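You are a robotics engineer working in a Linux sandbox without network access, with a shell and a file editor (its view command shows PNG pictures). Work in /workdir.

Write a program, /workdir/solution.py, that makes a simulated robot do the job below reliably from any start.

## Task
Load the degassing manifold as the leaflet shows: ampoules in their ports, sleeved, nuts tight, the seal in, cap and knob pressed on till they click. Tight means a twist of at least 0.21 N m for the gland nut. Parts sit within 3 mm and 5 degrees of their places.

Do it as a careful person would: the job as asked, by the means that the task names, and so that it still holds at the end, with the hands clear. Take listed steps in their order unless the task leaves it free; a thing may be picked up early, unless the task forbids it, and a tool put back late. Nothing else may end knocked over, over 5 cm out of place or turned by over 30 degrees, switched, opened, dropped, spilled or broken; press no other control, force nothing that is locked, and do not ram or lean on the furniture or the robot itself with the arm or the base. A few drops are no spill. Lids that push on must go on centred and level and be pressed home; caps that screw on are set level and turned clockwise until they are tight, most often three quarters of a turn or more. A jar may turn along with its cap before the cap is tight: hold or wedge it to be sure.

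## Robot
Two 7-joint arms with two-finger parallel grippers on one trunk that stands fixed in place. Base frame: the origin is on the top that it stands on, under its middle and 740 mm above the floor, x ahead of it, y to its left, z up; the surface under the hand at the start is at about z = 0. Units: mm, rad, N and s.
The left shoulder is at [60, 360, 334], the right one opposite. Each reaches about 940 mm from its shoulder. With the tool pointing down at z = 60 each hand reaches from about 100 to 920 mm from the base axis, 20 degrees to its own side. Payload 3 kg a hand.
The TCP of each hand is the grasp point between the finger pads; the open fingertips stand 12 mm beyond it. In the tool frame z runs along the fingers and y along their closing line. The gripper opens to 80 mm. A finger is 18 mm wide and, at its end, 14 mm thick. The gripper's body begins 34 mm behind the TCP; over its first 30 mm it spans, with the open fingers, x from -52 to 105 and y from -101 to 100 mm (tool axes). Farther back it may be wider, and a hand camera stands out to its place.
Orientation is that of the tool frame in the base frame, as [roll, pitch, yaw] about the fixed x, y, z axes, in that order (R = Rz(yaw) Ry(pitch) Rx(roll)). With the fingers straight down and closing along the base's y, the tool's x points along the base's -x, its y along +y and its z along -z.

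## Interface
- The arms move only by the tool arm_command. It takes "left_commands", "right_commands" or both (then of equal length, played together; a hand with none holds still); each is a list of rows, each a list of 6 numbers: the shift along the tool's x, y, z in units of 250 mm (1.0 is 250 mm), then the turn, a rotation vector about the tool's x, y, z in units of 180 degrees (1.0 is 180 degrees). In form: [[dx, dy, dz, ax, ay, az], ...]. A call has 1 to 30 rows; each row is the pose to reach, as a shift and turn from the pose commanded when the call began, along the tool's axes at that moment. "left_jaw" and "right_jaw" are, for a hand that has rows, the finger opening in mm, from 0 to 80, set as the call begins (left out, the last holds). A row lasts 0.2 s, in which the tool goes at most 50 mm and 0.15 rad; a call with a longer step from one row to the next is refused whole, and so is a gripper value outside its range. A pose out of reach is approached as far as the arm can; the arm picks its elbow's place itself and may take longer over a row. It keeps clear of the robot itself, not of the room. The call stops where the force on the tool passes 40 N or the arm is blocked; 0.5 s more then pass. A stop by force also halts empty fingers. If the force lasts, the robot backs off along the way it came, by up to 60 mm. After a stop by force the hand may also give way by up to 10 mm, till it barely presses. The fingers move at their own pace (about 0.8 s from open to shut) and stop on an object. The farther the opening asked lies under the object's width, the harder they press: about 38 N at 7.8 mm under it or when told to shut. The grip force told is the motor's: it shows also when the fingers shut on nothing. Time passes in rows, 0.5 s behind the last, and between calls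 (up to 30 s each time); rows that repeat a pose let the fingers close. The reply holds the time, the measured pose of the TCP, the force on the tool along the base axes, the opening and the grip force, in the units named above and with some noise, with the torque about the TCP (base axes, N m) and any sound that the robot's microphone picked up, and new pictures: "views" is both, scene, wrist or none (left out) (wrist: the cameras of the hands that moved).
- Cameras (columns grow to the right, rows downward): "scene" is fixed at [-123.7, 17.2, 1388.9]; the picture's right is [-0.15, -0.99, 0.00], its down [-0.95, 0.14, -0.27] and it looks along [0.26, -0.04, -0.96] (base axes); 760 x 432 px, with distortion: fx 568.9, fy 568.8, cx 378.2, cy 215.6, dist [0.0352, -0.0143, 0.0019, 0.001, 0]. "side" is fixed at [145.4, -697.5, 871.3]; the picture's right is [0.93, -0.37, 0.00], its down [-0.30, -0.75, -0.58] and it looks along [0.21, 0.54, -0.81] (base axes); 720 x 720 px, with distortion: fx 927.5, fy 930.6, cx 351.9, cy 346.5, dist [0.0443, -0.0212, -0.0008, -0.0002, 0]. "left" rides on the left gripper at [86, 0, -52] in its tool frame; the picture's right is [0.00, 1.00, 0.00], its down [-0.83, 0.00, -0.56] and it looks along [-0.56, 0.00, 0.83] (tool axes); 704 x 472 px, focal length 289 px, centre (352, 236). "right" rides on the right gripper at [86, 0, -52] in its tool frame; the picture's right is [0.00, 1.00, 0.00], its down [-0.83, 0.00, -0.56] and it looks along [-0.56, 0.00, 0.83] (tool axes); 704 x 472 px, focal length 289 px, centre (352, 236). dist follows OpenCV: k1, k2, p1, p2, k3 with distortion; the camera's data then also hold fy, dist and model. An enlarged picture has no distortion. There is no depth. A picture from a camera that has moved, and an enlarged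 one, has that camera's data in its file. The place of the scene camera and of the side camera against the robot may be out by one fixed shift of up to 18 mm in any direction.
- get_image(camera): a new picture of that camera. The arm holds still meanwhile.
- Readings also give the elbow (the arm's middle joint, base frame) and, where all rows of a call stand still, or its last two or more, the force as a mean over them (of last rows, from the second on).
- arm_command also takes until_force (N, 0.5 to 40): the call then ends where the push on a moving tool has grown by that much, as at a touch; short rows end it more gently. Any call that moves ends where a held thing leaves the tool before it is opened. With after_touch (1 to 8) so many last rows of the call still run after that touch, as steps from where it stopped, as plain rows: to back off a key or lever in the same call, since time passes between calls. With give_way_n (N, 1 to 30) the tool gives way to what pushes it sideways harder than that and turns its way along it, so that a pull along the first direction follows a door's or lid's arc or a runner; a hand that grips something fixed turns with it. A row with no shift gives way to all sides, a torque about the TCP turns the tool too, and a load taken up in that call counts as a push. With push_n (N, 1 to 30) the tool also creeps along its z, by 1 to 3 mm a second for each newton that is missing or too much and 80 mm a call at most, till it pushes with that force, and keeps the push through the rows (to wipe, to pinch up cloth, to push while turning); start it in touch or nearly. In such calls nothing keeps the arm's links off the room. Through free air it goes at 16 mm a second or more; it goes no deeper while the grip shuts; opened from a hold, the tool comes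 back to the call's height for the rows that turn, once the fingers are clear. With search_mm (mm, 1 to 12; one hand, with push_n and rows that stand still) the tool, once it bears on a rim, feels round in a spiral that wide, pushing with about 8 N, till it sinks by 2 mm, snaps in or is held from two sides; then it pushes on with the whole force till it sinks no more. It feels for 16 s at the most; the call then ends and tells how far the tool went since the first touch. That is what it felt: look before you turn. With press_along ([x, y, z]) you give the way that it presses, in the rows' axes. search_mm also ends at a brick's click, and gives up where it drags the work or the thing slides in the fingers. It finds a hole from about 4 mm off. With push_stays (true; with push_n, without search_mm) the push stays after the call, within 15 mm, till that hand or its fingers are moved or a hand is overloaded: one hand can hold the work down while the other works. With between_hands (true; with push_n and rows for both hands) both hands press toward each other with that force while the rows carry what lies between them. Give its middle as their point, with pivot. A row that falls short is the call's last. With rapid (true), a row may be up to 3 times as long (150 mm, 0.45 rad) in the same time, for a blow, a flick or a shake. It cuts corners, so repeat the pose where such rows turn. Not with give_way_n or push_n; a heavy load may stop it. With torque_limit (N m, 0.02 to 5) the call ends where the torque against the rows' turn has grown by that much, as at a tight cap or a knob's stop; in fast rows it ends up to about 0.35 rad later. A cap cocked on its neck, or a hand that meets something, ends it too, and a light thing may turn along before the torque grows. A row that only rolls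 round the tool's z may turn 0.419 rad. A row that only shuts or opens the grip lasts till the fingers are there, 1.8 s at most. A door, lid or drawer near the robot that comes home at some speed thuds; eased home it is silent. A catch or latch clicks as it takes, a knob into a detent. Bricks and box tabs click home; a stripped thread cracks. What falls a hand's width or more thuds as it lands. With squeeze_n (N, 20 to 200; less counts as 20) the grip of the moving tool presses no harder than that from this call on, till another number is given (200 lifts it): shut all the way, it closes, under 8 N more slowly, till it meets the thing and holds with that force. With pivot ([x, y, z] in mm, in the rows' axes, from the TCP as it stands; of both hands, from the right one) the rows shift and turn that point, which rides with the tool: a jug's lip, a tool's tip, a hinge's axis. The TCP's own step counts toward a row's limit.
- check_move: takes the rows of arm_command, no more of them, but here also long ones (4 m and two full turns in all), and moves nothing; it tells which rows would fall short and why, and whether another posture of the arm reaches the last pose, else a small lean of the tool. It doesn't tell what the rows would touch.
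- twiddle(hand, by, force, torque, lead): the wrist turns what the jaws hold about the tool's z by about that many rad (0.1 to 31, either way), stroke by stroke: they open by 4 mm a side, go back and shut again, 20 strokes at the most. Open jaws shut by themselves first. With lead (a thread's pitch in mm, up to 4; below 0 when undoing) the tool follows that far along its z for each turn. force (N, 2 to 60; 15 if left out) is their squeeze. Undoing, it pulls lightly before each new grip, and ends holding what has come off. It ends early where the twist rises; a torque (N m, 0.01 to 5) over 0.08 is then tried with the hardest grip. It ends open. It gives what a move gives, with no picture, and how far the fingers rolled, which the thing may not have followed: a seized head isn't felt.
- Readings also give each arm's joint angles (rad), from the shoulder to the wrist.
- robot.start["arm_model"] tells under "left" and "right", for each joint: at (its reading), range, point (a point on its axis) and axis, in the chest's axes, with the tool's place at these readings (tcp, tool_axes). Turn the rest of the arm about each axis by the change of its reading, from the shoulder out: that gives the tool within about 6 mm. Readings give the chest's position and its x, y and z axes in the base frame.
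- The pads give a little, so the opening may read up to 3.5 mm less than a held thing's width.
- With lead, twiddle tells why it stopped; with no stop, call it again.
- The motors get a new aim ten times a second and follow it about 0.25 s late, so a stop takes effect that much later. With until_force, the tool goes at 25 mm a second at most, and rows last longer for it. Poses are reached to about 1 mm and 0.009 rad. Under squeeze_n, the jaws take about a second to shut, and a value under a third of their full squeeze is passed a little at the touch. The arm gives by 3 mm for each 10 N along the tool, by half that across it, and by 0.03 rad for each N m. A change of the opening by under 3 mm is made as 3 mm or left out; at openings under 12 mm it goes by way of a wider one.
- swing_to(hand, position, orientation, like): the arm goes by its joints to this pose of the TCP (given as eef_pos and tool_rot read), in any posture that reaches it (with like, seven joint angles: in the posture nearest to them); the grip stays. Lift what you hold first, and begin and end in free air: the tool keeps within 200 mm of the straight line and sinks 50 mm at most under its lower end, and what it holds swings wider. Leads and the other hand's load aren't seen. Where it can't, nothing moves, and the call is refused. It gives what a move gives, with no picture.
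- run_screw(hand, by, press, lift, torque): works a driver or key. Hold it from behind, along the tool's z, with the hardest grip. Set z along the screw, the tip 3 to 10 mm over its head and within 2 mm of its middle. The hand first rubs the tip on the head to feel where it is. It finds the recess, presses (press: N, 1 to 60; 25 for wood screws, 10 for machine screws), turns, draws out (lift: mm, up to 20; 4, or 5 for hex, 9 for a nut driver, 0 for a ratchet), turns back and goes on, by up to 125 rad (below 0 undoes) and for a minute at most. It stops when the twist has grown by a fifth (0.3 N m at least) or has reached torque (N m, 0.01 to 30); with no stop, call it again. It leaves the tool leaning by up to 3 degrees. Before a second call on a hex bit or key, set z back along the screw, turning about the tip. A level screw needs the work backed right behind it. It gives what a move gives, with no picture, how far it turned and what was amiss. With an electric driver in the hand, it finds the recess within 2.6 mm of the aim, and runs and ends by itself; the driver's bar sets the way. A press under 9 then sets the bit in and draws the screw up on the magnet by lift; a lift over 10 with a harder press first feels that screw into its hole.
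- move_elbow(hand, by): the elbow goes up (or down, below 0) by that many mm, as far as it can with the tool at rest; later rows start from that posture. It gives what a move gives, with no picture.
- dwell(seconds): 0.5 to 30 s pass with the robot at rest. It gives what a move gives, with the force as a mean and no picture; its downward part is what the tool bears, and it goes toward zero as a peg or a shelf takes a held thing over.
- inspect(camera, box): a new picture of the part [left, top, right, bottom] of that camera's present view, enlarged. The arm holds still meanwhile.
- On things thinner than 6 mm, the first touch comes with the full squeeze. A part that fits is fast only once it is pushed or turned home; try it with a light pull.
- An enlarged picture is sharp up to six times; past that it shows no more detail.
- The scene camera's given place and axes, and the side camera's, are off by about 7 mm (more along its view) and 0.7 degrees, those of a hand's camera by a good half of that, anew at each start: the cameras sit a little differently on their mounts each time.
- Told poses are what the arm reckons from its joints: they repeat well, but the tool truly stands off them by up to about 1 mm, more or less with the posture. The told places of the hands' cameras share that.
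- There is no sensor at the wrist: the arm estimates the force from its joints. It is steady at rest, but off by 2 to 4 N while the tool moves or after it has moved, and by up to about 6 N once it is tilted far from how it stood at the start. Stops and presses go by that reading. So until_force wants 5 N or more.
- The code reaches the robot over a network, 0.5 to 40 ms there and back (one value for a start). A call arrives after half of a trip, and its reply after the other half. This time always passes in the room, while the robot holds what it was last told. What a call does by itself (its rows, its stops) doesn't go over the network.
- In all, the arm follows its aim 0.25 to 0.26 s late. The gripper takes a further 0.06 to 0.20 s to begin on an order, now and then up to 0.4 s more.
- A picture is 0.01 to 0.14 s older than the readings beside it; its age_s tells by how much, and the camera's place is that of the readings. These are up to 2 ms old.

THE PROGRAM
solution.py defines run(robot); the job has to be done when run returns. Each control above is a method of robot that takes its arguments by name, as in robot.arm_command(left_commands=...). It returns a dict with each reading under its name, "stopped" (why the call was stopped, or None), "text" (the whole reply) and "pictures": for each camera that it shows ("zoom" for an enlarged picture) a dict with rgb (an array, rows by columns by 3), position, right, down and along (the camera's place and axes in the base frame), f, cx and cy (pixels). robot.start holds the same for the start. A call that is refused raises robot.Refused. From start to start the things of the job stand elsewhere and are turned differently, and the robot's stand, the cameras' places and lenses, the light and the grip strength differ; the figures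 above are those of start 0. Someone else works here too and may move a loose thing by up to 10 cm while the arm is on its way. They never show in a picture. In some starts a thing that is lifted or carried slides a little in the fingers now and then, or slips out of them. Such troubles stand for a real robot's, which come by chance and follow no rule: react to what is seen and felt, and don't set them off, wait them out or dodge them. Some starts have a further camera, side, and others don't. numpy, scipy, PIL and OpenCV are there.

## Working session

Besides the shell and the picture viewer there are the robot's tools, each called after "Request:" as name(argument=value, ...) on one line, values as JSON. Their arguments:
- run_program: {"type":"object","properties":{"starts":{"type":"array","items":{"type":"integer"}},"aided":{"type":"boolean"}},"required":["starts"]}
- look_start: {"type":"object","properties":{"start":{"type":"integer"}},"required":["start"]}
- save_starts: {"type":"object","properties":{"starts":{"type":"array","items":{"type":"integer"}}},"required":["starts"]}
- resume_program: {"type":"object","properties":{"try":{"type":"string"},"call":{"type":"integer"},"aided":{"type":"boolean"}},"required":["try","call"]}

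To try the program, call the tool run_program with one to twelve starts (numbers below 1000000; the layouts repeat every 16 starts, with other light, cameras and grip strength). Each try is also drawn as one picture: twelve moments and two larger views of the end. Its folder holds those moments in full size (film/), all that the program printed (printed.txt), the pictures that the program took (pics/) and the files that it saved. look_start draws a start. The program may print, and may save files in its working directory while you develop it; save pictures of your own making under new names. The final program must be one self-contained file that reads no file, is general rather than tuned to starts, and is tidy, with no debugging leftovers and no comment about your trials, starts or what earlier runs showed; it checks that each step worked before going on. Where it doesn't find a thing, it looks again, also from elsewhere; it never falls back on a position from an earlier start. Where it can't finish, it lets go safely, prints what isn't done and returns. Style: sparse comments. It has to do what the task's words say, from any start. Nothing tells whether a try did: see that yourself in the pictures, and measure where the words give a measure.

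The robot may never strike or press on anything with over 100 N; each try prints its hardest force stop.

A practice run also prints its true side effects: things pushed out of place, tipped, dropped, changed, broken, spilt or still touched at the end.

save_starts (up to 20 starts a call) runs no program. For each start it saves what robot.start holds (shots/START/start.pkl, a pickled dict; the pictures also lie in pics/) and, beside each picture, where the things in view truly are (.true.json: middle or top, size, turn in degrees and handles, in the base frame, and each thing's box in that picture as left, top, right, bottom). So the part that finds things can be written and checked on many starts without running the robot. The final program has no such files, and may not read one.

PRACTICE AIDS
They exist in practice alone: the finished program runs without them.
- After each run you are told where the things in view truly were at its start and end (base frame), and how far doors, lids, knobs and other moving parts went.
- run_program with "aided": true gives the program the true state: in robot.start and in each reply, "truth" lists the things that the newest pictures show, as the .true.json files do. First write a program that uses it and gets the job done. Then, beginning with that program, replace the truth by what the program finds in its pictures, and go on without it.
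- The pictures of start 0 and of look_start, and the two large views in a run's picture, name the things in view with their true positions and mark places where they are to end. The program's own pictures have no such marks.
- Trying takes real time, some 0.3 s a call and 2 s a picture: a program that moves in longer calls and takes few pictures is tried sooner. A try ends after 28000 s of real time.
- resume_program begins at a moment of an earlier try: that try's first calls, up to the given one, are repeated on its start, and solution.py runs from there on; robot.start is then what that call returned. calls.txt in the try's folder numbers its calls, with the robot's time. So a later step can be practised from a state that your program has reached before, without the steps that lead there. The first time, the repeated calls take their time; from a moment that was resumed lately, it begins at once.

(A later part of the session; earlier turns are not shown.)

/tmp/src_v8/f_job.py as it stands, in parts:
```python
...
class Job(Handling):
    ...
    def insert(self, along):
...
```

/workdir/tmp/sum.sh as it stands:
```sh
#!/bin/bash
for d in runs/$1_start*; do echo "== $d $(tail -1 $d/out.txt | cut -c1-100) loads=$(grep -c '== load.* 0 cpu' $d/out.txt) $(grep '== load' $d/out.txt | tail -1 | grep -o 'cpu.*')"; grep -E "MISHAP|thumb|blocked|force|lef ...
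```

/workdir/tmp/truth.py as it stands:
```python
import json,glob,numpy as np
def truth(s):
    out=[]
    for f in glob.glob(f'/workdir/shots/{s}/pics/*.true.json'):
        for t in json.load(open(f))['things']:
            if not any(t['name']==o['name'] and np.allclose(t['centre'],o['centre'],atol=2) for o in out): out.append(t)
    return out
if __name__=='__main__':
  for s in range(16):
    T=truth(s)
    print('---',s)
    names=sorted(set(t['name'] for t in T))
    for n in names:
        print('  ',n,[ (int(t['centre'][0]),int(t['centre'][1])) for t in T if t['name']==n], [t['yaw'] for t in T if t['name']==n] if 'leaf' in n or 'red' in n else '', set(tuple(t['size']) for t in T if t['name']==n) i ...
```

```bash
cd /workdir && python3 -c "
import sys; sys.path.insert(0,'tmp')
from truth import truth
print([(t['name'],t['centre'][:2]) for t in truth(2) if 'sleeve' in t['name']])"; grep -v "swing" /tmp/mock/25/out.txt | tail -40 | cut -c1-250; echo; grep -v swing /tmp/mock/26/out.txt | tail -25 | cut -c1-250
```

```text
[('seal sleeve', [361.0, 470.0]), ('seal sleeve', [135.0, 233.0]), ('seal sleeve', [57.0, 231.0])]
1160 1223.5 approach <white sleeve [461. -75.   0.] [0. 0. 1.]> <white sleeve [461. -75.  12.] [-0.  0. -1.]> <right cost 2.1 at [461. -75.  71.] z [ 0.  0. -1.] y [-0.26  0.97  0.  ] open 36.0>
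1165 1229.2 picked <white sleeve [ 0. -0.  4.] [0. 0. 1.]> 20.000000000000007
1172 1237.1 put <white sleeve [461. -75.   0.] [0. 0. 1.]> <right cost 1.4 at [461. -75.  71.] z [ 0.  0. -1.] y [-0.26  0.97  0.  ] open 36.00000000000001>
1175 1238.8 approach <white sleeve [461. -75.   0.] [0. 0. 1.]> <white sleeve [461. -75.  12.] [-0.  0. -1.]> <right cost 2.1 at [461. -75.  71.] z [ 0.  0. -1.] y [-0.26  0.97  0.  ] open 36.0>
1180 1244.5 picked <white sleeve [ 0. -0.  4.] [-0.  0.  1.]> 20.000000000000004
1187 1252.4 put <white sleeve [461. -75.   0.] [0. 0. 1.]> <right cost 1.4 at [461. -75.  71.] z [ 0.  0. -1.] y [-0.26  0.97  0.  ] open 36.0>
1190 1254.1 approach <white sleeve [461. -75.   0.] [0. 0. 1.]> <white sleeve [461. -75.  12.] [-0.  0. -1.]> <right cost 2.1 at [461. -75.  71.] z [ 0.  0. -1.] y [-0.26  0.97  0.  ] open 36.0>
1195 1259.8 picked <white sleeve [ 0. -0.  4.] [0. 0. 1.]> 20.000000000000004
1202 1267.7 put <white sleeve [461. -75.   0.] [0. 0. 1.]> <right cost 1.4 at [461. -75.  71.] z [ 0.  0. -1.] y [-0.26  0.97  0.  ] open 36.0>
1205 1269.4 approach <white sleeve [461. -75.   0.] [0. 0. 1.]> <white sleeve [461. -75.  12.] [-0.  0. -1.]> <right cost 2.1 at [461. -75.  71.] z [ 0.  0. -1.] y [-0.26  0.97  0.  ] open 36.0>
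1210 1275.1 picked <white sleeve [ 0. -0.  4.] [0. 0. 1.]> 20.00000000000001
1217 1283.0 put <white sleeve [461. -75.   0.] [0. 0. 1.]> <right cost 1.4 at [461. -75.  71.] z [ 0.  0. -1.] y [-0.26  0.97  0.  ] open 36.000000000000014>
1220 1284.7 approach <white sleeve [461. -75.   0.] [0. 0. 1.]> <white sleeve [461. -75.  12.] [-0.  0. -1.]> <right cost 2.1 at [461. -75.  71.] z [ 0.  0. -1.] y [-0.26  0.97  0.  ] open 36.0>
1225 1290.4 picked <white sleeve [ 0. -0.  4.] [-0.  0.  1.]> 20.00000000000001
1225 1290.4 MISHAP load 16 the sleeve could not be taken
1225 1290.4 == load sleeve white -93 17 cpu 328.4
1232 1298.3 put <white sleeve [461. -75.   0.] [0. 0. 1.]> <right cost 1.4 at [461. -75.  71.] z [ 0.  0. -1.] y [-0.26  0.97  0.  ] open 36.000000000000014>
1235 1300.0 approach <white sleeve [461. -75.   0.] [0. 0. 1.]> <white sleeve [461. -75.  12.] [-0.  0. -1.]> <right cost 2.1 at [461. -75.  71.] z [ 0.  0. -1.] y [-0.26  0.97  0.  ] open 36.0>
1240 1305.7 picked <white sleeve [ 0. -0.  4.] [0. 0. 1.]> 20.000000000000007
1247 1313.6 put <white sleeve [461. -75.   0.] [0. 0. 1.]> <right cost 1.4 at [461. -75.  71.] z [ 0.  0. -1.] y [-0.26  0.97  0.  ] open 36.00000000000001>
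1250 1315.3 approach <white sleeve [461. -75.   0.] [0. 0. 1.]> <white sleeve [461. -75.  12.] [-0.  0. -1.]> <right cost 2.1 at [461. -75.  71.] z [ 0.  0. -1.] y [-0.26  0.97  0.  ] open 36.0>
1255 1321.0 picked <white sleeve [ 0. -0.  4.] [0. 0. 1.]> 20.000000000000007
1262 1328.9 put <white sleeve [461. -75.   0.] [0. 0. 1.]> <right cost 1.4 at [461. -75.  71.] z [ 0.  0. -1.] y [-0.26  0.97  0.  ] open 36.00000000000001>
1265 1330.6 approach <white sleeve [461. -75.   0.] [0. 0. 1.]> <white sleeve [461. -75.  12.] [-0.  0. -1.]> <right cost 2.1 at [461. -75.  71.] z [ 0.  0. -1.] y [-0.26  0.97  0.  ] open 36.0>
1270 1336.3 picked <white sleeve [ 0. -0.  4.] [0. 0. 1.]> 20.000000000000007
1277 1344.2 put <white sleeve [461. -75.   0.] [0. 0. 1.]> <right cost 1.4 at [461. -75.  71.] z [ 0.  0. -1.] y [-0.26  0.97  0.  ] open 36.00000000000001>
1280 1345.9 approach <white sleeve [461. -75.   0.] [0. 0. 1.]> <white sleeve [461. -75.  12.] [-0.  0. -1.]> <right cost 2.1 at [461. -75.  71.] z [ 0.  0. -1.] y [-0.26  0.97  0.  ] open 36.0>
1285 1351.6 picked <white sleeve [ 0. -0.  4.] [0. 0. 1.]> 20.00000000000001
1292 1359.5 put <white sleeve [461. -75.   0.] [0. 0. 1.]> <right cost 1.4 at [461. -75.  71.] z [ 0.  0. -1.] y [-0.26  0.97  0.  ] open 36.000000000000014>
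1295 1361.2 approach <white sleeve [461. -75.   0.] [0. 0. 1.]> <white sleeve [461. -75.  12.] [-0.  0. -1.]> <right cost 2.1 at [461. -75.  71.] z [ 0.  0. -1.] y [-0.26  0.97  0.  ] open 36.0>
1300 1366.9 picked <white sleeve [ 0. -0.  4.] [0. 0. 1.]> 20.000000000000007
1307 1374.8 put <white sleeve [461. -75.   0.] [0. 0. 1.]> <right cost 1.4 at [461. -75.  71.] z [ 0.  0. -1.] y [-0.26  0.97  0.  ] open 36.00000000000001>
1310 1376.5 approach <white sleeve [461. -75.   0.] [0. 0. 1.]> <white sleeve [461. -75.  12.] [-0.  0. -1.]> <right cost 2.1 at [461. -75.  71.] z [ 0.  0. -1.] y [-0.26  0.97  0.  ] open 36.0>
1315 1382.2 picked <white sleeve [ 0. -0.  4.] [0. 0. 1.]> 20.000000000000004
1322 1390.1 put <white sleeve [461. -75.   0.] [0. 0. 1.]> <right cost 1.4 at [461. -75.  71.] z [ 0.  0. -1.] y [-0.26  0.97  0.  ] open 36.0>
1325 1391.8 approach <white sleeve [461. -75.   0.] [0. 0. 1.]> <white sleeve [461. -75.  12.] [-0. -0. -1.]> <right cost 2.1 at [461. -75.  71.] z [ 0.  0. -1.] y [-0.26  0.97  0.  ] open 36.0>
1330 1397.5 picked <white sleeve [ 0. -0.  4.] [0. 0. 1.]> 20.000000000000004
1330 1397.5 MISHAP load 17 the sleeve could not be taken
1337 1405.4 put <white sleeve [461. -75.   0.] [0. 0. 1.]> <right cost 1.4 at [461. -75.  71.] z [ 0.  0. -1.] y [-0.26  0.97  0.  ] open 36.0>
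END

1380 1506.3 == load nut brass -93 6 cpu 456.8
1390 1515.8 MISHAP load 6 the nut was lost
1390 1515.8 == load nut brass -93 7 cpu 457.0
1400 1525.2 MISHAP load 7 the nut was lost
1400 1525.2 == load nut brass -93 8 cpu 457.2
1410 1534.7 MISHAP load 8 the nut was lost
1410 1534.7 == load nut brass -93 9 cpu 457.3
1420 1544.1 MISHAP load 9 the nut was lost
1420 1544.1 == load nut brass -93 10 cpu 457.5
1430 1553.5 MISHAP load 10 the nut was lost
1430 1553.5 == load nut brass -93 11 cpu 457.7
1440 1563.0 MISHAP load 11 the nut was lost
1440 1563.0 == load nut brass -93 12 cpu 457.9
1450 1572.4 MISHAP load 12 the nut was lost
1450 1572.4 == load nut brass -93 13 cpu 458.0
1460 1581.8 MISHAP load 13 the nut was lost
1460 1581.8 == load nut brass -93 14 cpu 458.2
1470 1591.3 MISHAP load 14 the nut was lost
1470 1591.3 == load nut brass -93 15 cpu 458.4
1480 1600.7 MISHAP load 15 the nut was lost
1480 1600.7 == load nut brass -93 16 cpu 458.6
1490 1610.1 MISHAP load 16 the nut was lost
1490 1610.1 == load nut brass -93 17 cpu 458.7
1500 1619.6 MISHAP load 17 the nut was lost
END
```

```bash
cd /workdir && grep -v "swing\| w " /tmp/mock/26/out.txt | grep -n -B14 -m1 "nut was lost" | cut -c1-250
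```

```text
220-1279 1396.8 approach <brass nut [336. -25.   0.] [0. 0. 1.]> <brass nut [334.7 -27.2   3.3] [0.11 0.19 0.98]> <right cost 2.6 at [336. -25.  78.] z [ 0.  0. -1.] y [-0.26  0.97  0.  ] open 46.0>
221-1284 1402.5 picked <brass nut [ 1.8 -1.8 19.7] [-0.15  0.15 -0.98]> 33.19989313394674
222-1291 1410.4 put <brass nut [336. -25.   0.] [0. 0. 1.]> <right cost 1.8 at [336. -25.  78.] z [ 0.  0. -1.] y [-0.26  0.97  0.  ] open 49.19989313394674>
223-1294 1412.2 MISHAP load 0 the nut has been moved
224-1294 1412.2 == load nut brass -93 1 cpu 452.7
225-1294 1412.2 gaze [310.78 -28.93  12.  ] 280 [('nut', 'brass')]
226-1297 1415.0 free <brass nut [372.6  37.9   3.3] [0.11 0.19 0.98]> <left cost 2.6 at [371.  38.  71.] z [ 0.49  0.28 -0.83] y [ 0.5  -0.87  0.  ] open 48.0>
227-1302 1421.5 approach <brass nut [372.6  37.9   3.3] [0.11 0.19 0.98]> <brass nut [372.6  37.9   3.3] [0.11 0.19 0.98]> <left cost 2.6 at [371.  38.  71.] z [ 0.49  0.28 -0.83] y [ 0.5  -0.87  0.  ] open 48.0>
228-1307 1427.2 picked <brass nut [-6.5  1.3 11.6] [ 0.71 -0.11 -0.7 ]> 32.33816972201138
229-1314 1436.1 put <brass nut [336. -25.   0.] [0. 0. 1.]> <left cost 0.9 at [334. -28.  71.] z [ 0.34  0.59 -0.73] y [ 0.87 -0.5   0.  ] open 48.33816972201138>
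230-1319 1443.3 approach <brass nut [336. -25.   0.] [0. 0. 1.]> <brass nut [336.9 -26.    1.8] [-0.07  0.09  0.99]> <right cost 3.3 at [336. -25.  77.] z [ 0.  0. -1.] y [0.26 0.97 0.  ] open 46.0>
231-1324 1449.0 picked <brass nut [-1.1 -0.8 19.9] [ 0.09  0.07 -0.99]> 31.508072324091412
232-1329 1453.8 aim <brass nut [-1.1 -0.8 19.9] [ 0.09  0.07 -0.99]> [236. 200.   0.] [0. 0. 0.]
233-1332 1460.1 seated [ 0.  0. 47.] [0, 0, 0] False
234:1340 1468.1 MISHAP load 1 the nut was lost
```

Request:
run_program(starts=[242,249,250,240,241,243,244,245,246,247,251,253])

```text
start 242: the program ran to its end; ended at 960 s after 668 calls; force stops 0; side effects: none; picture: runs/051_start242/film.png
truly, at the start (base frame, mm): green banded ampoule middle [356.0, 129.0, 32.0], turned -90.0 degrees; seal sleeve middle [361.0, 470.0, 6.0], turned 78.0 degrees; red banded ampoule middle [356.0, 213.0, 32.0], turned -90.0 degrees; seal sleeve middle [135.0, 233.0, 6.0], turned 130.0 degrees; yellow banded ampoule middle [356.0, 87.0, 32.0], turned -90.0 degrees; blue banded ampoule middle [356.0, 171.0, 32.0], turned -90.0 degrees; seal sleeve middle [57.0, 231.0, 6.0], turned 71.0 degrees; port seal middle [152.0, 437.0, 6.0], turned 121.0 degrees; gland nut middle [450.0, -29.0, 12.0], turned -126.0 degrees; gland nut middle [80.0, 35.0, 12.0], turned 97.0 degrees; gland nut middle [372.0, -188.0, 12.0], turned -119.0 degrees; gland nut middle [199.0, -109.0, 12.0], turned -2.0 degrees; port cap middle [230.0, 418.0, 10.0], turned -135.0 degrees; vent knob middle [59.0, 98.0, 9.0], turned 68.0 degrees; manifold leaflet middle [493.0, 247.0, 133.0], turned -91.0 degrees; ring binder middle [491.0, 750.0, 159.0], turned -90.0 degrees
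truly, at the end (base frame, mm): green banded ampoule middle [235.0, 242.0, 70.0], turned -76.0 degrees; seal sleeve middle [235.0, 57.0, 60.0], turned 17.0 degrees; red banded ampoule middle [235.0, 180.0, 70.0], turned -46.0 degrees; seal sleeve middle [236.0, 242.0, 60.0], turned -58.0 degrees; yellow banded ampoule middle [235.0, 119.0, 70.0], turned -60.0 degrees; blue banded ampoule middle [234.0, 57.0, 70.0], turned -46.0 degrees; seal sleeve middle [235.0, 119.0, 60.0], turned 108.0 degrees; port seal middle [237.0, 305.0, 60.0], turned 3.0 degrees; gland nut middle [236.0, 242.0, 58.0], turned -79.0 degrees; gland nut middle [236.0, 180.0, 58.0], turned 132.0 degrees; gland nut middle [235.0, 118.0, 58.0], turned -62.0 degrees; gland nut middle [235.0, 56.0, 58.0], turned 12.0 degrees; port cap middle [236.0, 304.0, 59.0], turned -76.0 degrees; vent knob middle [234.0, -6.0, 63.0], turned -82.0 degrees

start 249: the program ran to its end; ended at 842 s after 616 calls; force stops 1, the hardest at 40 N; side effects: none; picture: runs/051_start249/film.png
truly, at the start (base frame, mm): green banded ampoule middle [406.0, 229.0, 32.0], turned -90.0 degrees; seal sleeve middle [403.0, 409.0, 6.0], turned 139.0 degrees; red banded ampoule middle [406.0, 313.0, 32.0], turned -90.0 degrees; seal sleeve middle [392.0, 503.0, 6.0], turned 101.0 degrees; yellow banded ampoule middle [406.0, 187.0, 32.0], turned -90.0 degrees; seal sleeve middle [274.0, 518.0, 6.0], turned -146.0 degrees; blue banded ampoule middle [406.0, 271.0, 32.0], turned -90.0 degrees; seal sleeve middle [471.0, 558.0, 6.0], turned 30.0 degrees; port seal middle [259.0, 596.0, 6.0], turned 83.0 degrees; gland nut middle [242.0, -36.0, 12.0], turned 6.0 degrees; gland nut middle [327.0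, -118.0, 12.0], turned 29.0 degrees; gland nut middle [393.0, -20.0, 12.0], turned -163.0 degrees; gland nut middle [149.0, -7.0, 12.0], turned -12.0 degrees; port cap middle [111.0, 246.0, 10.0], turned -121.0 degrees; vent knob middle [418.0, 101.0, 9.0], turned 46.0 degrees; manifold leaflet middle [571.0, 230.0, 133.0], turned -93.0 degrees
truly, at the end (base frame, mm): green banded ampoule middle [286.0, 343.0, 70.0], turned -75.0 degrees; seal sleeve middle [286.0, 218.0, 60.0], turned 86.0 degrees; red banded ampoule middle [286.0, 281.0, 70.0], turned -90.0 degrees; seal sleeve middle [286.0, 156.0, 60.0], turned 48.0 degrees; yellow banded ampoule middle [286.0, 219.0, 70.0], turned -90.0 degrees; seal sleeve middle [286.0, 343.0, 60.0], turned 146.0 degrees; blue banded ampoule middle [286.0, 157.0, 70.0], turned -91.0 degrees; seal sleeve middle [286.0, 280.0, 60.0], turned -1.0 degrees; port seal middle [287.0, 405.0, 60.0], turned -64.0 degrees; gland nut middle [286.0, 280.0, 58.0], turned 38.0 degrees; gland nut middle [285.0, 156.0, 58.0], turned 55.0 degrees; gland nut middle [286.0, 342.0, 58.0], turned -137.0 degrees; gland nut middle [286.0, 218.0, 58.0], turned -23.0 degrees; port cap middle [286.0, 404.0, 59.0], turned 96.0 degrees; vent knob middle [285.0, 94.0, 63.0], turned 121.0 degrees

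start 250: the program ran to its end; ended at 997 s after 703 calls; force stops 0; side effects: none; picture: runs/051_start250/film.png
truly, at the start (base frame, mm): green banded ampoule middle [356.0, 179.0, 32.0], turned -90.0 degrees; seal sleeve middle [97.0, 222.0, 6.0], turned 103.0 degrees; red banded ampoule middle [356.0, 263.0, 32.0], turned -90.0 degrees; seal sleeve middle [357.0, 529.0, 6.0], turned 45.0 degrees; yellow banded ampoule middle [356.0, 137.0, 32.0], turned -90.0 degrees; seal sleeve middle [410.0, 415.0, 6.0], turned -24.0 degrees; blue banded ampoule middle [356.0, 221.0, 32.0], turned -90.0 degrees; seal sleeve middle [129.0, 264.0, 6.0], turned -39.0 degrees; port seal middle [153.0, 465.0, 6.0], turned -37.0 degrees; gland nut middle [33.0, -153.0, 12.0], turned -130.0 degrees; gland nut middle [346.0, -84.0, 12.0], turned -67.0 degrees; gland nut middle [186.0, -193.0, 12.0], turned -111.0 degrees; gland nut middle [233.0, -100.0, 12.0], turned 61.0 degrees; port cap middle [419.0, 561.0, 10.0], turned -22.0 degrees; vent knob middle [127.0, 139.0, 9.0], turned -38.0 degrees; manifold leaflet middle [517.0, 115.0, 133.0], turned -94.0 degrees
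truly, at the end (base frame, mm): green banded ampoule middle [236.0, 293.0, 70.0], turned -180.0 degrees; seal sleeve middle [236.0, 230.0, 60.0], turned 163.0 degrees; red banded ampoule middle [236.0, 230.0, 70.0], turned -45.0 degrees; seal sleeve middle [236.0, 168.0, 60.0], turned 0.0 degrees; yellow banded ampoule middle [236.0, 169.0, 70.0], turned -75.0 degrees; seal sleeve middle [236.0, 106.0, 60.0], turned -32.0 degrees; blue banded ampoule middle [236.0, 106.0, 70.0], turned -60.0 degrees; seal sleeve middle [236.0, 293.0, 60.0], turned -23.0 degrees; port seal middle [236.0, 355.0, 60.0], turned 171.0 degrees; gland nut middle [236.0, 292.0, 58.0], turned 141.0 degrees; gland nut middle [236.0, 230.0, 58.0], turned -5.0 degrees; gland nut middle [236.0, 168.0, 58.0], turned -19.0 degrees; gland nut middle [236.0, 106.0, 58.0], turned 46.0 degrees; port cap middle [236.0, 354.0, 59.0], turned 55.0 degrees; vent knob middle [236.0, 44.0, 63.0], turned -53.0 degrees

start 240: the program ran to its end; ended at 744 s after 559 calls; force stops 1, the hardest at 40 N; side effects: none; picture: runs/051_start240/film.png
truly, at the start (base frame, mm): green banded ampoule middle [406.0, -71.0, 32.0], turned -90.0 degrees; seal sleeve middle [399.0, 142.0, 6.0], turned 104.0 degrees; red banded ampoule middle [406.0, 13.0, 32.0], turned -90.0 degrees; seal sleeve middle [222.0, 292.0, 6.0], turned -76.0 degrees; yellow banded ampoule middle [406.0, -113.0, 32.0], turned -90.0 degrees; seal sleeve middle [135.0, 35.0, 6.0], turned 140.0 degrees; blue banded ampoule middle [406.0, -29.0, 32.0], turned -90.0 degrees; seal sleeve middle [189.0, 58.0, 6.0], turned -50.0 degrees; port seal middle [415.0, 210.0, 6.0], turned 34.0 degrees; gland nut middle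 [428.0, -276.0, 12.0], turned -55.0 degrees; gland nut middle [392.0, -481.0, 12.0], turned 8.0 degrees; gland nut middle [217.0, -303.0, 12.0], turned -93.0 degrees; gland nut middle [396.0, -214.0, 12.0], turned -5.0 degrees; port cap middle [536.0, 238.0, 10.0], turned -112.0 degrees; vent knob middle [187.0, -143.0, 9.0], turned 158.0 degrees; manifold leaflet middle [570.0, -43.0, 133.0], turned -91.0 degrees
truly, at the end (base frame, mm): green banded ampoule middle [286.0, 44.0, 70.0], turned -120.0 degrees; seal sleeve middle [286.0, 44.0, 60.0], turned 72.0 degrees; red banded ampoule middle [286.0, -18.0, 70.0], turned -120.0 degrees; seal sleeve middle [286.0, -18.0, 60.0], turned -78.0 degrees; yellow banded ampoule middle [286.0, -80.0, 70.0], turned -120.0 degrees; seal sleeve middle [286.0, -142.0, 60.0], turned 153.0 degrees; blue banded ampoule middle [286.0, -142.0, 70.0], turned -120.0 degrees; seal sleeve middle [287.0, -80.0, 60.0], turned -65.0 degrees; port seal middle [286.0, 106.0, 60.0], turned 34.0 degrees; gland nut middle [286.0, -18.0, 58.0], turned -84.0 degrees; gland nut middle [286.0, -142.0, 58.0], turned 70.0 degrees; gland nut middle [286.0, -80.0, 58.0], turned -94.0 degrees; gland nut middle [286.0, 44.0, 58.0], turned -22.0 degrees; port cap middle [286.0, 106.0, 59.0], turned -97.0 degrees; vent knob middle [286.0, -204.0, 63.0], turned 98.0 degrees

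start 241: the program ran to its end; ended at 801 s after 581 calls; force stops 0; side effects: none; picture: runs/051_start241/film.png
truly, at the start (base frame, mm): green banded ampoule middle [406.0, 129.0, 32.0], turned -90.0 degrees; seal sleeve middle [445.0, 338.0, 6.0], turned 94.0 degrees; red banded ampoule middle [406.0, 213.0, 32.0], turned -90.0 degrees; seal sleeve middle [191.0, 179.0, 6.0], turned 37.0 degrees; yellow banded ampoule middle [406.0, 87.0, 32.0], turned -90.0 degrees; seal sleeve middle [257.0, 406.0, 6.0], turned 113.0 degrees; blue banded ampoule middle [406.0, 171.0, 32.0], turned -90.0 degrees; seal sleeve middle [386.0, 421.0, 6.0], turned -60.0 degrees; port seal middle [384.0, 495.0, 6.0], turned -179.0 degrees; gland nut middle [326.0, -238.0, 12.0], turned -34.0 degrees; gland nut middle [101.0, 159.0, 12.0], turned -157.0 degrees; gland nut middle [204.0, -115.0, 12.0], turned -146.0 degrees; gland nut middle [446.0, 72.0, 12.0], turned -6.0 degrees; port cap middle [218.0, 523.0, 10.0], turned -4.0 degrees; vent knob middle [292.0, -117.0, 9.0], turned -93.0 degrees; ring binder middle [541.0, 750.0, 159.0], turned -90.0 degrees
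truly, at the end (base frame, mm): green banded ampoule middle [286.0, 243.0, 70.0], turned -60.0 degrees; seal sleeve middle [286.0, 119.0, 60.0], turned 138.0 degrees; red banded ampoule middle [286.0, 181.0, 70.0], turned -60.0 degrees; seal sleeve middle [287.0, 181.0, 60.0], turned 6.0 degrees; yellow banded ampoule middle [286.0, 119.0, 70.0], turned -75.0 degrees; seal sleeve middle [286.0, 243.0, 60.0], turned -180.0 degrees; blue banded ampoule middle [286.0, 57.0, 70.0], turned -89.0 degrees; seal sleeve middle [285.0, 57.0, 60.0], turned -137.0 degrees; port seal middle [287.0, 305.0, 60.0], turned 101.0 degrees; gland nut middle [286.0, 119.0, 58.0], turned -78.0 degrees; gland nut middle [286.0, 181.0, 58.0], turned 149.0 degrees; gland nut middle [285.0, 57.0, 58.0], turned -120.0 degrees; gland nut middle [286.0, 243.0, 58.0], turned 19.0 degrees; port cap middle [286.0, 305.0, 59.0], turned -95.0 degrees; vent knob middle [285.0, -5.0, 63.0], turned -78.0 degrees

start 243: the program ran to its end; ended at 704 s after 516 calls; force stops 1, the hardest at 40 N; side effects: none; picture: runs/051_start243/film.png
truly, at the start (base frame, mm): green banded ampoule middle [456.0, -21.0, 32.0], turned -90.0 degrees; seal sleeve middle [253.0, 252.0, 6.0], turned 124.0 degrees; red banded ampoule middle [456.0, 63.0, 32.0], turned -90.0 degrees; seal sleeve middle [523.0, 264.0, 6.0], turned -138.0 degrees; yellow banded ampoule middle [456.0, -63.0, 32.0], turned -90.0 degrees; seal sleeve middle [171.0, -35.0, 6.0], turned 100.0 degrees; blue banded ampoule middle [456.0, 21.0, 32.0], turned -90.0 degrees; seal sleeve middle [234.0, 387.0, 6.0], turned 77.0 degrees; port seal middle [344.0, 289.0, 6.0], turned -172.0 degrees; gland nut middle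 [191.0, -155.0, 12.0], turned -37.0 degrees; gland nut middle [429.0, -193.0, 12.0], turned 25.0 degrees; gland nut middle [246.0, -322.0, 12.0], turned -71.0 degrees; gland nut middle [455.0, -253.0, 12.0], turned -22.0 degrees; port cap middle [494.0, -110.0, 10.0], turned 153.0 degrees; vent knob middle [348.0, -332.0, 9.0], turned -160.0 degrees; manifold leaflet middle [630.0, 0.0, 133.0], turned -90.0 degrees
truly, at the end (base frame, mm): green banded ampoule middle [336.0, 95.0, 70.0], turned -90.0 degrees; seal sleeve middle [337.0, 95.0, 60.0], turned 123.0 degrees; red banded ampoule middle [336.0, 33.0, 70.0], turned -105.0 degrees; seal sleeve middle [336.0, 33.0, 60.0], turned -94.0 degrees; yellow banded ampoule middle [336.0, -29.0, 70.0], turned -90.0 degrees; seal sleeve middle [335.0, -91.0, 60.0], turned 127.0 degrees; blue banded ampoule middle [335.0, -91.0, 70.0], turned -105.0 degrees; seal sleeve middle [335.0, -29.0, 60.0], turned 105.0 degrees; port seal middle [337.0, 157.0, 60.0], turned 176.0 degrees; gland nut middle [335.0, -29.0, 58.0], turned -55.0 degrees; gland nut middle [335.0, 33.0, 58.0], turned -52.0 degrees; gland nut middle [335.0, -91.0, 58.0], turned -48.0 degrees; gland nut middle [336.0, 95.0, 58.0], turned 22.0 degrees; port cap middle [336.0, 157.0, 59.0], turned -147.0 degrees; vent knob middle [334.0, -153.0, 63.0], turned -144.0 degrees

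start 244: the program ran to its end; ended at 743 s after 550 calls; force stops 0; side effects: none; picture: runs/051_start244/film.png
truly, at the start (base frame, mm): green banded ampoule middle [456.0, -21.0, 32.0], turned -90.0 degrees; seal sleeve middle [205.0, -4.0, 6.0], turned -144.0 degrees; red banded ampoule middle [456.0, 63.0, 32.0], turned -90.0 degrees; seal sleeve middle [449.0, 374.0, 6.0], turned -94.0 degrees; yellow banded ampoule middle [456.0, -63.0, 32.0], turned -90.0 degrees; seal sleeve middle [370.0, 381.0, 6.0], turned -37.0 degrees; blue banded ampoule middle [456.0, 21.0, 32.0], turned -90.0 degrees; seal sleeve middle [256.0, 311.0, 6.0], turned 21.0 degrees; port seal middle [289.0, 387.0, 6.0], turned 9.0 degrees; gland nut middle [421.0, -278.0, 12.0], turned 176.0 degrees; gland nut middle [496.0, -90.0, 12.0], turned 94.0 degrees; gland nut middle [284.0, -298.0, 12.0], turned -179.0 degrees; gland nut middle [303.0, -429.0, 12.0], turned -165.0 degrees; port cap middle [150.0, 85.0, 10.0], turned 163.0 degrees; vent knob middle [213.0, -303.0, 9.0], turned 145.0 degrees; manifold leaflet middle [630.0, 0.0, 133.0], turned -90.0 degrees
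truly, at the end (base frame, mm): green banded ampoule middle [336.0, 94.0, 70.0], turned -75.0 degrees; seal sleeve middle [335.0, -30.0, 60.0], turned -145.0 degrees; red banded ampoule middle [336.0, 31.0, 70.0], turned -75.0 degrees; seal sleeve middle [336.0, -92.0, 60.0], turned -157.0 degrees; yellow banded ampoule middle [336.0, -30.0, 70.0], turned -90.0 degrees; seal sleeve middle [336.0, 31.0, 60.0], turned -83.0 degrees; blue banded ampoule middle [336.0, -93.0, 70.0], turned -105.0 degrees; seal sleeve middle [336.0, 94.0, 60.0], turned -8.0 degrees; port seal middle [336.0, 156.0, 60.0], turned -21.0 degrees; gland nut middle [335.0, -30.0, 58.0], turned 139.0 degrees; gland nut middle [336.0, 94.0, 58.0], turned 136.0 degrees; gland nut middle [336.0, 32.0, 58.0], turned 141.0 degrees; gland nut middle [335.0, -92.0, 58.0], turned 139.0 degrees; port cap middle [336.0, 156.0, 59.0], turned 118.0 degrees; vent knob middle [335.0, -154.0, 63.0], turned -125.0 degrees

start 245: the program ran to its end; ended at 708 s after 534 calls; force stops 1, the hardest at 40 N; side effects: none; picture: runs/051_start245/film.png
truly, at the start (base frame, mm): green banded ampoule middle [456.0, 129.0, 32.0], turned -90.0 degrees; seal sleeve middle [168.0, 158.0, 6.0], turned 159.0 degrees; red banded ampoule middle [456.0, 213.0, 32.0], turned -90.0 degrees; seal sleeve middle [429.0, 483.0, 6.0], turned 5.0 degrees; yellow banded ampoule middle [456.0, 87.0, 32.0], turned -90.0 degrees; seal sleeve middle [238.0, 261.0, 6.0], turned 138.0 degrees; blue banded ampoule middle [456.0, 171.0, 32.0], turned -90.0 degrees; seal sleeve middle [483.0, 321.0, 6.0], turned 20.0 degrees; port seal middle [216.0, 481.0, 6.0], turned -79.0 degrees; gland nut middle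 [466.0, -8.0, 12.0], turned 133.0 degrees; gland nut middle [310.0, -139.0, 12.0], turned -97.0 degrees; gland nut middle [410.0, -173.0, 12.0], turned 136.0 degrees; gland nut middle [209.0, -150.0, 12.0], turned 176.0 degrees; port cap middle [431.0, 372.0, 10.0], turned 78.0 degrees; vent knob middle [501.0, -100.0, 9.0], turned 72.0 degrees; manifold leaflet middle [630.0, 150.0, 133.0], turned -90.0 degrees
truly, at the end (base frame, mm): green banded ampoule middle [335.0, 243.0, 70.0], turned -75.0 degrees; seal sleeve middle [336.0, 182.0, 60.0], turned 158.0 degrees; red banded ampoule middle [335.0, 182.0, 70.0], turned -90.0 degrees; seal sleeve middle [335.0, 57.0, 60.0], turned -95.0 degrees; yellow banded ampoule middle [335.0, 120.0, 70.0], turned -75.0 degrees; seal sleeve middle [336.0, 244.0, 60.0], turned 122.0 degrees; blue banded ampoule middle [335.0, 58.0, 70.0], turned -90.0 degrees; seal sleeve middle [335.0, 120.0, 60.0], turned -27.0 degrees; port seal middle [336.0, 306.0, 60.0], turned -101.0 degrees; gland nut middle [336.0, 243.0, 58.0], turned 168.0 degrees; gland nut middle [335.0, 119.0, 58.0], turned -48.0 degrees; gland nut middle [335.0, 181.0, 58.0], turned 156.0 degrees; gland nut middle [335.0, 57.0, 58.0], turned -175.0 degrees; port cap middle [336.0, 305.0, 59.0], turned -4.0 degrees; vent knob middle [334.0, -5.0, 63.0], turned 116.0 degrees

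start 246: the program ran to its end; ended at 656 s after 503 calls; force stops 0; side effects: none; picture: runs/051_start246/film.png
truly, at the start (base frame, mm): green banded ampoule middle [456.0, -121.0, 32.0], turned -90.0 degrees; seal sleeve middle [490.0, -86.0, 6.0], turned 106.0 degrees; red banded ampoule middle [456.0, -37.0, 32.0], turned -90.0 degrees; seal sleeve middle [270.0, 261.0, 6.0], turned -17.0 degrees; yellow banded ampoule middle [456.0, -163.0, 32.0], turned -90.0 degrees; seal sleeve middle [495.0, -7.0, 6.0], turned 60.0 degrees; blue banded ampoule middle [456.0, -79.0, 32.0], turned -90.0 degrees; seal sleeve middle [195.0, -53.0, 6.0], turned 100.0 degrees; port seal middle [468.0, 73.0, 6.0], turned -46.0 degrees; gland nut middle [241.0, -114.0, 12.0], turned 65.0 degrees; gland nut middle [482.0, -324.0, 12.0], turned -4.0 degrees; gland nut middle [421.0, -200.0, 12.0], turned -90.0 degrees; gland nut middle [181.0, -231.0, 12.0], turned -79.0 degrees; port cap middle [463.0, 293.0, 10.0], turned 83.0 degrees; vent knob middle [219.0, -419.0, 9.0], turned 125.0 degrees; manifold leaflet middle [630.0, -112.0, 133.0], turned -90.0 degrees
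truly, at the end (base frame, mm): green banded ampoule middle [336.0, -6.0, 70.0], turned -120.0 degrees; seal sleeve middle [335.0, -131.0, 60.0], turned 60.0 degrees; red banded ampoule middle [335.0, -69.0, 70.0], turned -105.0 degrees; seal sleeve middle [336.0, -6.0, 60.0], turned -33.0 degrees; yellow banded ampoule middle [335.0, -131.0, 70.0], turned -90.0 degrees; seal sleeve middle [335.0, -68.0, 60.0], turned 14.0 degrees; blue banded ampoule middle [334.0, -192.0, 70.0], turned -105.0 degrees; seal sleeve middle [334.0, -192.0, 60.0], turned 70.0 degrees; port seal middle [336.0, 56.0, 60.0], turned -60.0 degrees; gland nut middle [335.0, -130.0, 58.0], turned 33.0 degrees; gland nut middle [335.0, -192.0, 58.0], turned -20.0 degrees; gland nut middle [335.0, -68.0, 58.0], turned -81.0 degrees; gland nut middle [335.0, -6.0, 58.0], turned -99.0 degrees; port cap middle [336.0, 56.0, 59.0], turned 82.0 degrees; vent knob middle [335.0, -254.0, 63.0], turned 81.0 degrees

start 247: the program ran to its end; ended at 805 s after 597 calls; force stops 4, the hardest at 40 N; side effects: none; picture: runs/051_start247/film.png
truly, at the start (base frame, mm): green banded ampoule middle [456.0, -221.0, 32.0], turned -90.0 degrees; seal sleeve middle [474.0, 115.0, 6.0], turned 21.0 degrees; red banded ampoule middle [456.0, -137.0, 32.0], turned -90.0 degrees; seal sleeve middle [177.0, 104.0, 6.0], turned 142.0 degrees; yellow banded ampoule middle [456.0, -263.0, 32.0], turned -90.0 degrees; seal sleeve middle [549.0, 48.0, 6.0], turned 2.0 degrees; blue banded ampoule middle [456.0, -179.0, 32.0], turned -90.0 degrees; seal sleeve middle [137.0, -134.0, 6.0], turned -122.0 degrees; port seal middle [364.0, 100.0, 6.0], turned 20.0 degrees; gland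 nut middle [453.0, -361.0, 12.0], turned 151.0 degrees; gland nut middle [154.0, -484.0, 12.0], turned 31.0 degrees; gland nut middle [309.0, -475.0, 12.0], turned -77.0 degrees; gland nut middle [208.0, -254.0, 12.0], turned 103.0 degrees; port cap middle [203.0, -79.0, 10.0], turned 162.0 degrees; vent knob middle [287.0, -540.0, 9.0], turned -168.0 degrees; manifold leaflet middle [626.0, -253.0, 133.0], turned -90.0 degrees
truly, at the end (base frame, mm): green banded ampoule middle [335.0, -107.0, 70.0], turned -90.0 degrees; seal sleeve middle [335.0, -169.0, 60.0], turned -25.0 degrees; red banded ampoule middle [334.0, -169.0, 70.0], turned -90.0 degrees; seal sleeve middle [334.0, -292.0, 60.0], turned 82.0 degrees; yellow banded ampoule middle [334.0, -231.0, 70.0], turned -90.0 degrees; seal sleeve middle [335.0, -107.0, 60.0], turned -59.0 degrees; blue banded ampoule middle [335.0, -293.0, 70.0], turned -105.0 degrees; seal sleeve middle [334.0, -230.0, 60.0], turned -108.0 degrees; port seal middle [335.0, -45.0, 60.0], turned -11.0 degrees; gland nut middle [335.0, -231.0, 58.0], turned 139.0 degrees; gland nut middle [334.0, -293.0, 58.0], turned 89.0 degrees; gland nut middle [335.0, -169.0, 58.0], turned -30.0 degrees; gland nut middle [335.0, -107.0, 58.0], turned 100.0 degrees; port cap middle [335.0, -45.0, 59.0], turned 162.0 degrees; vent knob middle [334.0, -355.0, 63.0], turned -11.0 degrees

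start 251: the program ran to its end; ended at 645 s after 500 calls; force stops 0; side effects: none; picture: runs/051_start251/film.png
truly, at the start (base frame, mm): green banded ampoule middle [456.0, -21.0, 32.0], turned -90.0 degrees; seal sleeve middle [149.0, 163.0, 6.0], turned 148.0 degrees; red banded ampoule middle [456.0, 63.0, 32.0], turned -90.0 degrees; seal sleeve middle [250.0, 151.0, 6.0], turned -32.0 degrees; yellow banded ampoule middle [456.0, -63.0, 32.0], turned -90.0 degrees; seal sleeve middle [434.0, 186.0, 6.0], turned 126.0 degrees; blue banded ampoule middle [456.0, 21.0, 32.0], turned -90.0 degrees; seal sleeve middle [290.0, 283.0, 6.0], turned -124.0 degrees; port seal middle [228.0, 68.0, 6.0], turned 76.0 degrees; gland nut middle [322.0, -251.0, 12.0], turned -166.0 degrees; gland nut middle [231.0, -146.0, 12.0], turned -58.0 degrees; gland nut middle [218.0, -228.0, 12.0], turned 111.0 degrees; gland nut middle [425.0, -233.0, 12.0], turned -148.0 degrees; port cap middle [426.0, 370.0, 10.0], turned -168.0 degrees; vent knob middle [397.0, -420.0, 9.0], turned 133.0 degrees; manifold leaflet middle [603.0, -20.0, 133.0], turned -96.0 degrees
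truly, at the end (base frame, mm): green banded ampoule middle [336.0, 93.0, 70.0], turned -60.0 degrees; seal sleeve middle [336.0, -31.0, 60.0], turned 147.0 degrees; red banded ampoule middle [336.0, 32.0, 70.0], turned -60.0 degrees; seal sleeve middle [336.0, -93.0, 60.0], turned -46.0 degrees; yellow banded ampoule middle [336.0, -30.0, 70.0], turned -60.0 degrees; seal sleeve middle [336.0, 31.0, 60.0], turned 110.0 degrees; blue banded ampoule middle [336.0, -93.0, 70.0], turned -120.0 degrees; seal sleeve middle [336.0, 94.0, 60.0], turned -140.0 degrees; port seal middle [336.0, 156.0, 60.0], turned 91.0 degrees; gland nut middle [336.0, 31.0, 58.0], turned -168.0 degrees; gland nut middle [335.0, -93.0, 58.0], turned -63.0 degrees; gland nut middle [336.0, -31.0, 58.0], turned 97.0 degrees; gland nut middle [336.0, 93.0, 58.0], turned -176.0 degrees; port cap middle [336.0, 155.0, 59.0], turned -169.0 degrees; vent knob middle [335.0, -155.0, 63.0], turned -152.0 degrees

start 253: the program ran to its end; ended at 639 s after 498 calls; force stops 1, the hardest at 40 N; side effects: none; picture: runs/051_start253/film.png
truly, at the start (base frame, mm): green banded ampoule middle [456.0, -21.0, 32.0], turned -90.0 degrees; seal sleeve middle [419.0, 129.0, 6.0], turned -91.0 degrees; red banded ampoule middle [456.0, 63.0, 32.0], turned -90.0 degrees; seal sleeve middle [135.0, 162.0, 6.0], turned -90.0 degrees; yellow banded ampoule middle [456.0, -63.0, 32.0], turned -90.0 degrees; seal sleeve middle [202.0, 149.0, 6.0], turned 40.0 degrees; blue banded ampoule middle [456.0, 21.0, 32.0], turned -90.0 degrees; seal sleeve middle [315.0, 252.0, 6.0], turned -175.0 degrees; port seal middle [474.0, 353.0, 6.0], turned -28.0 degrees; gland nut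 middle [363.0, -268.0, 12.0], turned 135.0 degrees; gland nut middle [173.0, -91.0, 12.0], turned 75.0 degrees; gland nut middle [444.0, -208.0, 12.0], turned 177.0 degrees; gland nut middle [143.0, -176.0, 12.0], turned 41.0 degrees; port cap middle [177.0, -21.0, 10.0], turned 81.0 degrees; vent knob middle [222.0, -176.0, 9.0], turned 48.0 degrees; manifold leaflet middle [618.0, 72.0, 133.0], turned -93.0 degrees
truly, at the end (base frame, mm): green banded ampoule middle [336.0, 94.0, 70.0], turned -60.0 degrees; seal sleeve middle [336.0, 31.0, 60.0], turned -119.0 degrees; red banded ampoule middle [336.0, 31.0, 70.0], turned -60.0 degrees; seal sleeve middle [335.0, -92.0, 60.0], turned -101.0 degrees; yellow banded ampoule middle [336.0, -30.0, 70.0], turned -75.0 degrees; seal sleeve middle [337.0, -31.0, 60.0], turned 17.0 degrees; blue banded ampoule middle [336.0, -92.0, 70.0], turned -120.0 degrees; seal sleeve middle [337.0, 94.0, 60.0], turned 154.0 degrees; port seal middle [336.0, 155.0, 60.0], turned -60.0 degrees; gland nut middle [336.0, 31.0, 58.0], turned 91.0 degrees; gland nut middle [336.0, -93.0, 58.0], turned 86.0 degrees; gland nut middle [336.0, 93.0, 58.0], turned 175.0 degrees; gland nut middle [336.0, -31.0, 58.0], turned 30.0 degrees; port cap middle [336.0, 155.0, 59.0], turned 65.0 degrees; vent knob middle [336.0, -155.0, 63.0], turned 69.0 degrees
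```

```bash
cd /workdir; cp solution.py /tmp/solution_051.py; bash tmp/sum.sh 051 | grep -v "stopped in row" | cut -c1-260; cat runs/051_start*/printed.txt | head
```

```text
== runs/051_start240 END loads=15 cpu 44.6
548 730.2 MISHAP load 0 the knob did not go home
== runs/051_start241 END loads=15 cpu 56.7
67 104.1 MISHAP clear_corners 0 the part met something on its way down
== runs/051_start242 END loads=15 cpu 85.9
340 510.2 MISHAP load 0 the part slipped out of the fingers
== runs/051_start243 END loads=15 cpu 34.1
== runs/051_start244 END loads=15 cpu 45.3
231 307.9 MISHAP load 0 the sleeve has been moved
== runs/051_start245 END loads=15 cpu 41.1
210 271.5 MISHAP load 0 the nut has been moved
== runs/051_start246 END loads=15 cpu 33.1
== runs/051_start247 END loads=15 cpu 69.0
== runs/051_start249 END loads=15 cpu 66.4
22 24.7 MISHAP calibrate 0 there is no place to look from
== runs/051_start250 END loads=15 cpu 88.2
21 23.7 MISHAP calibrate 0 there is no place to look from
== runs/051_start251 END loads=15 cpu 28.9
== runs/051_start253 END loads=15 cpu 28.6
479 613.9 MISHAP load 0 the knob has been moved
```

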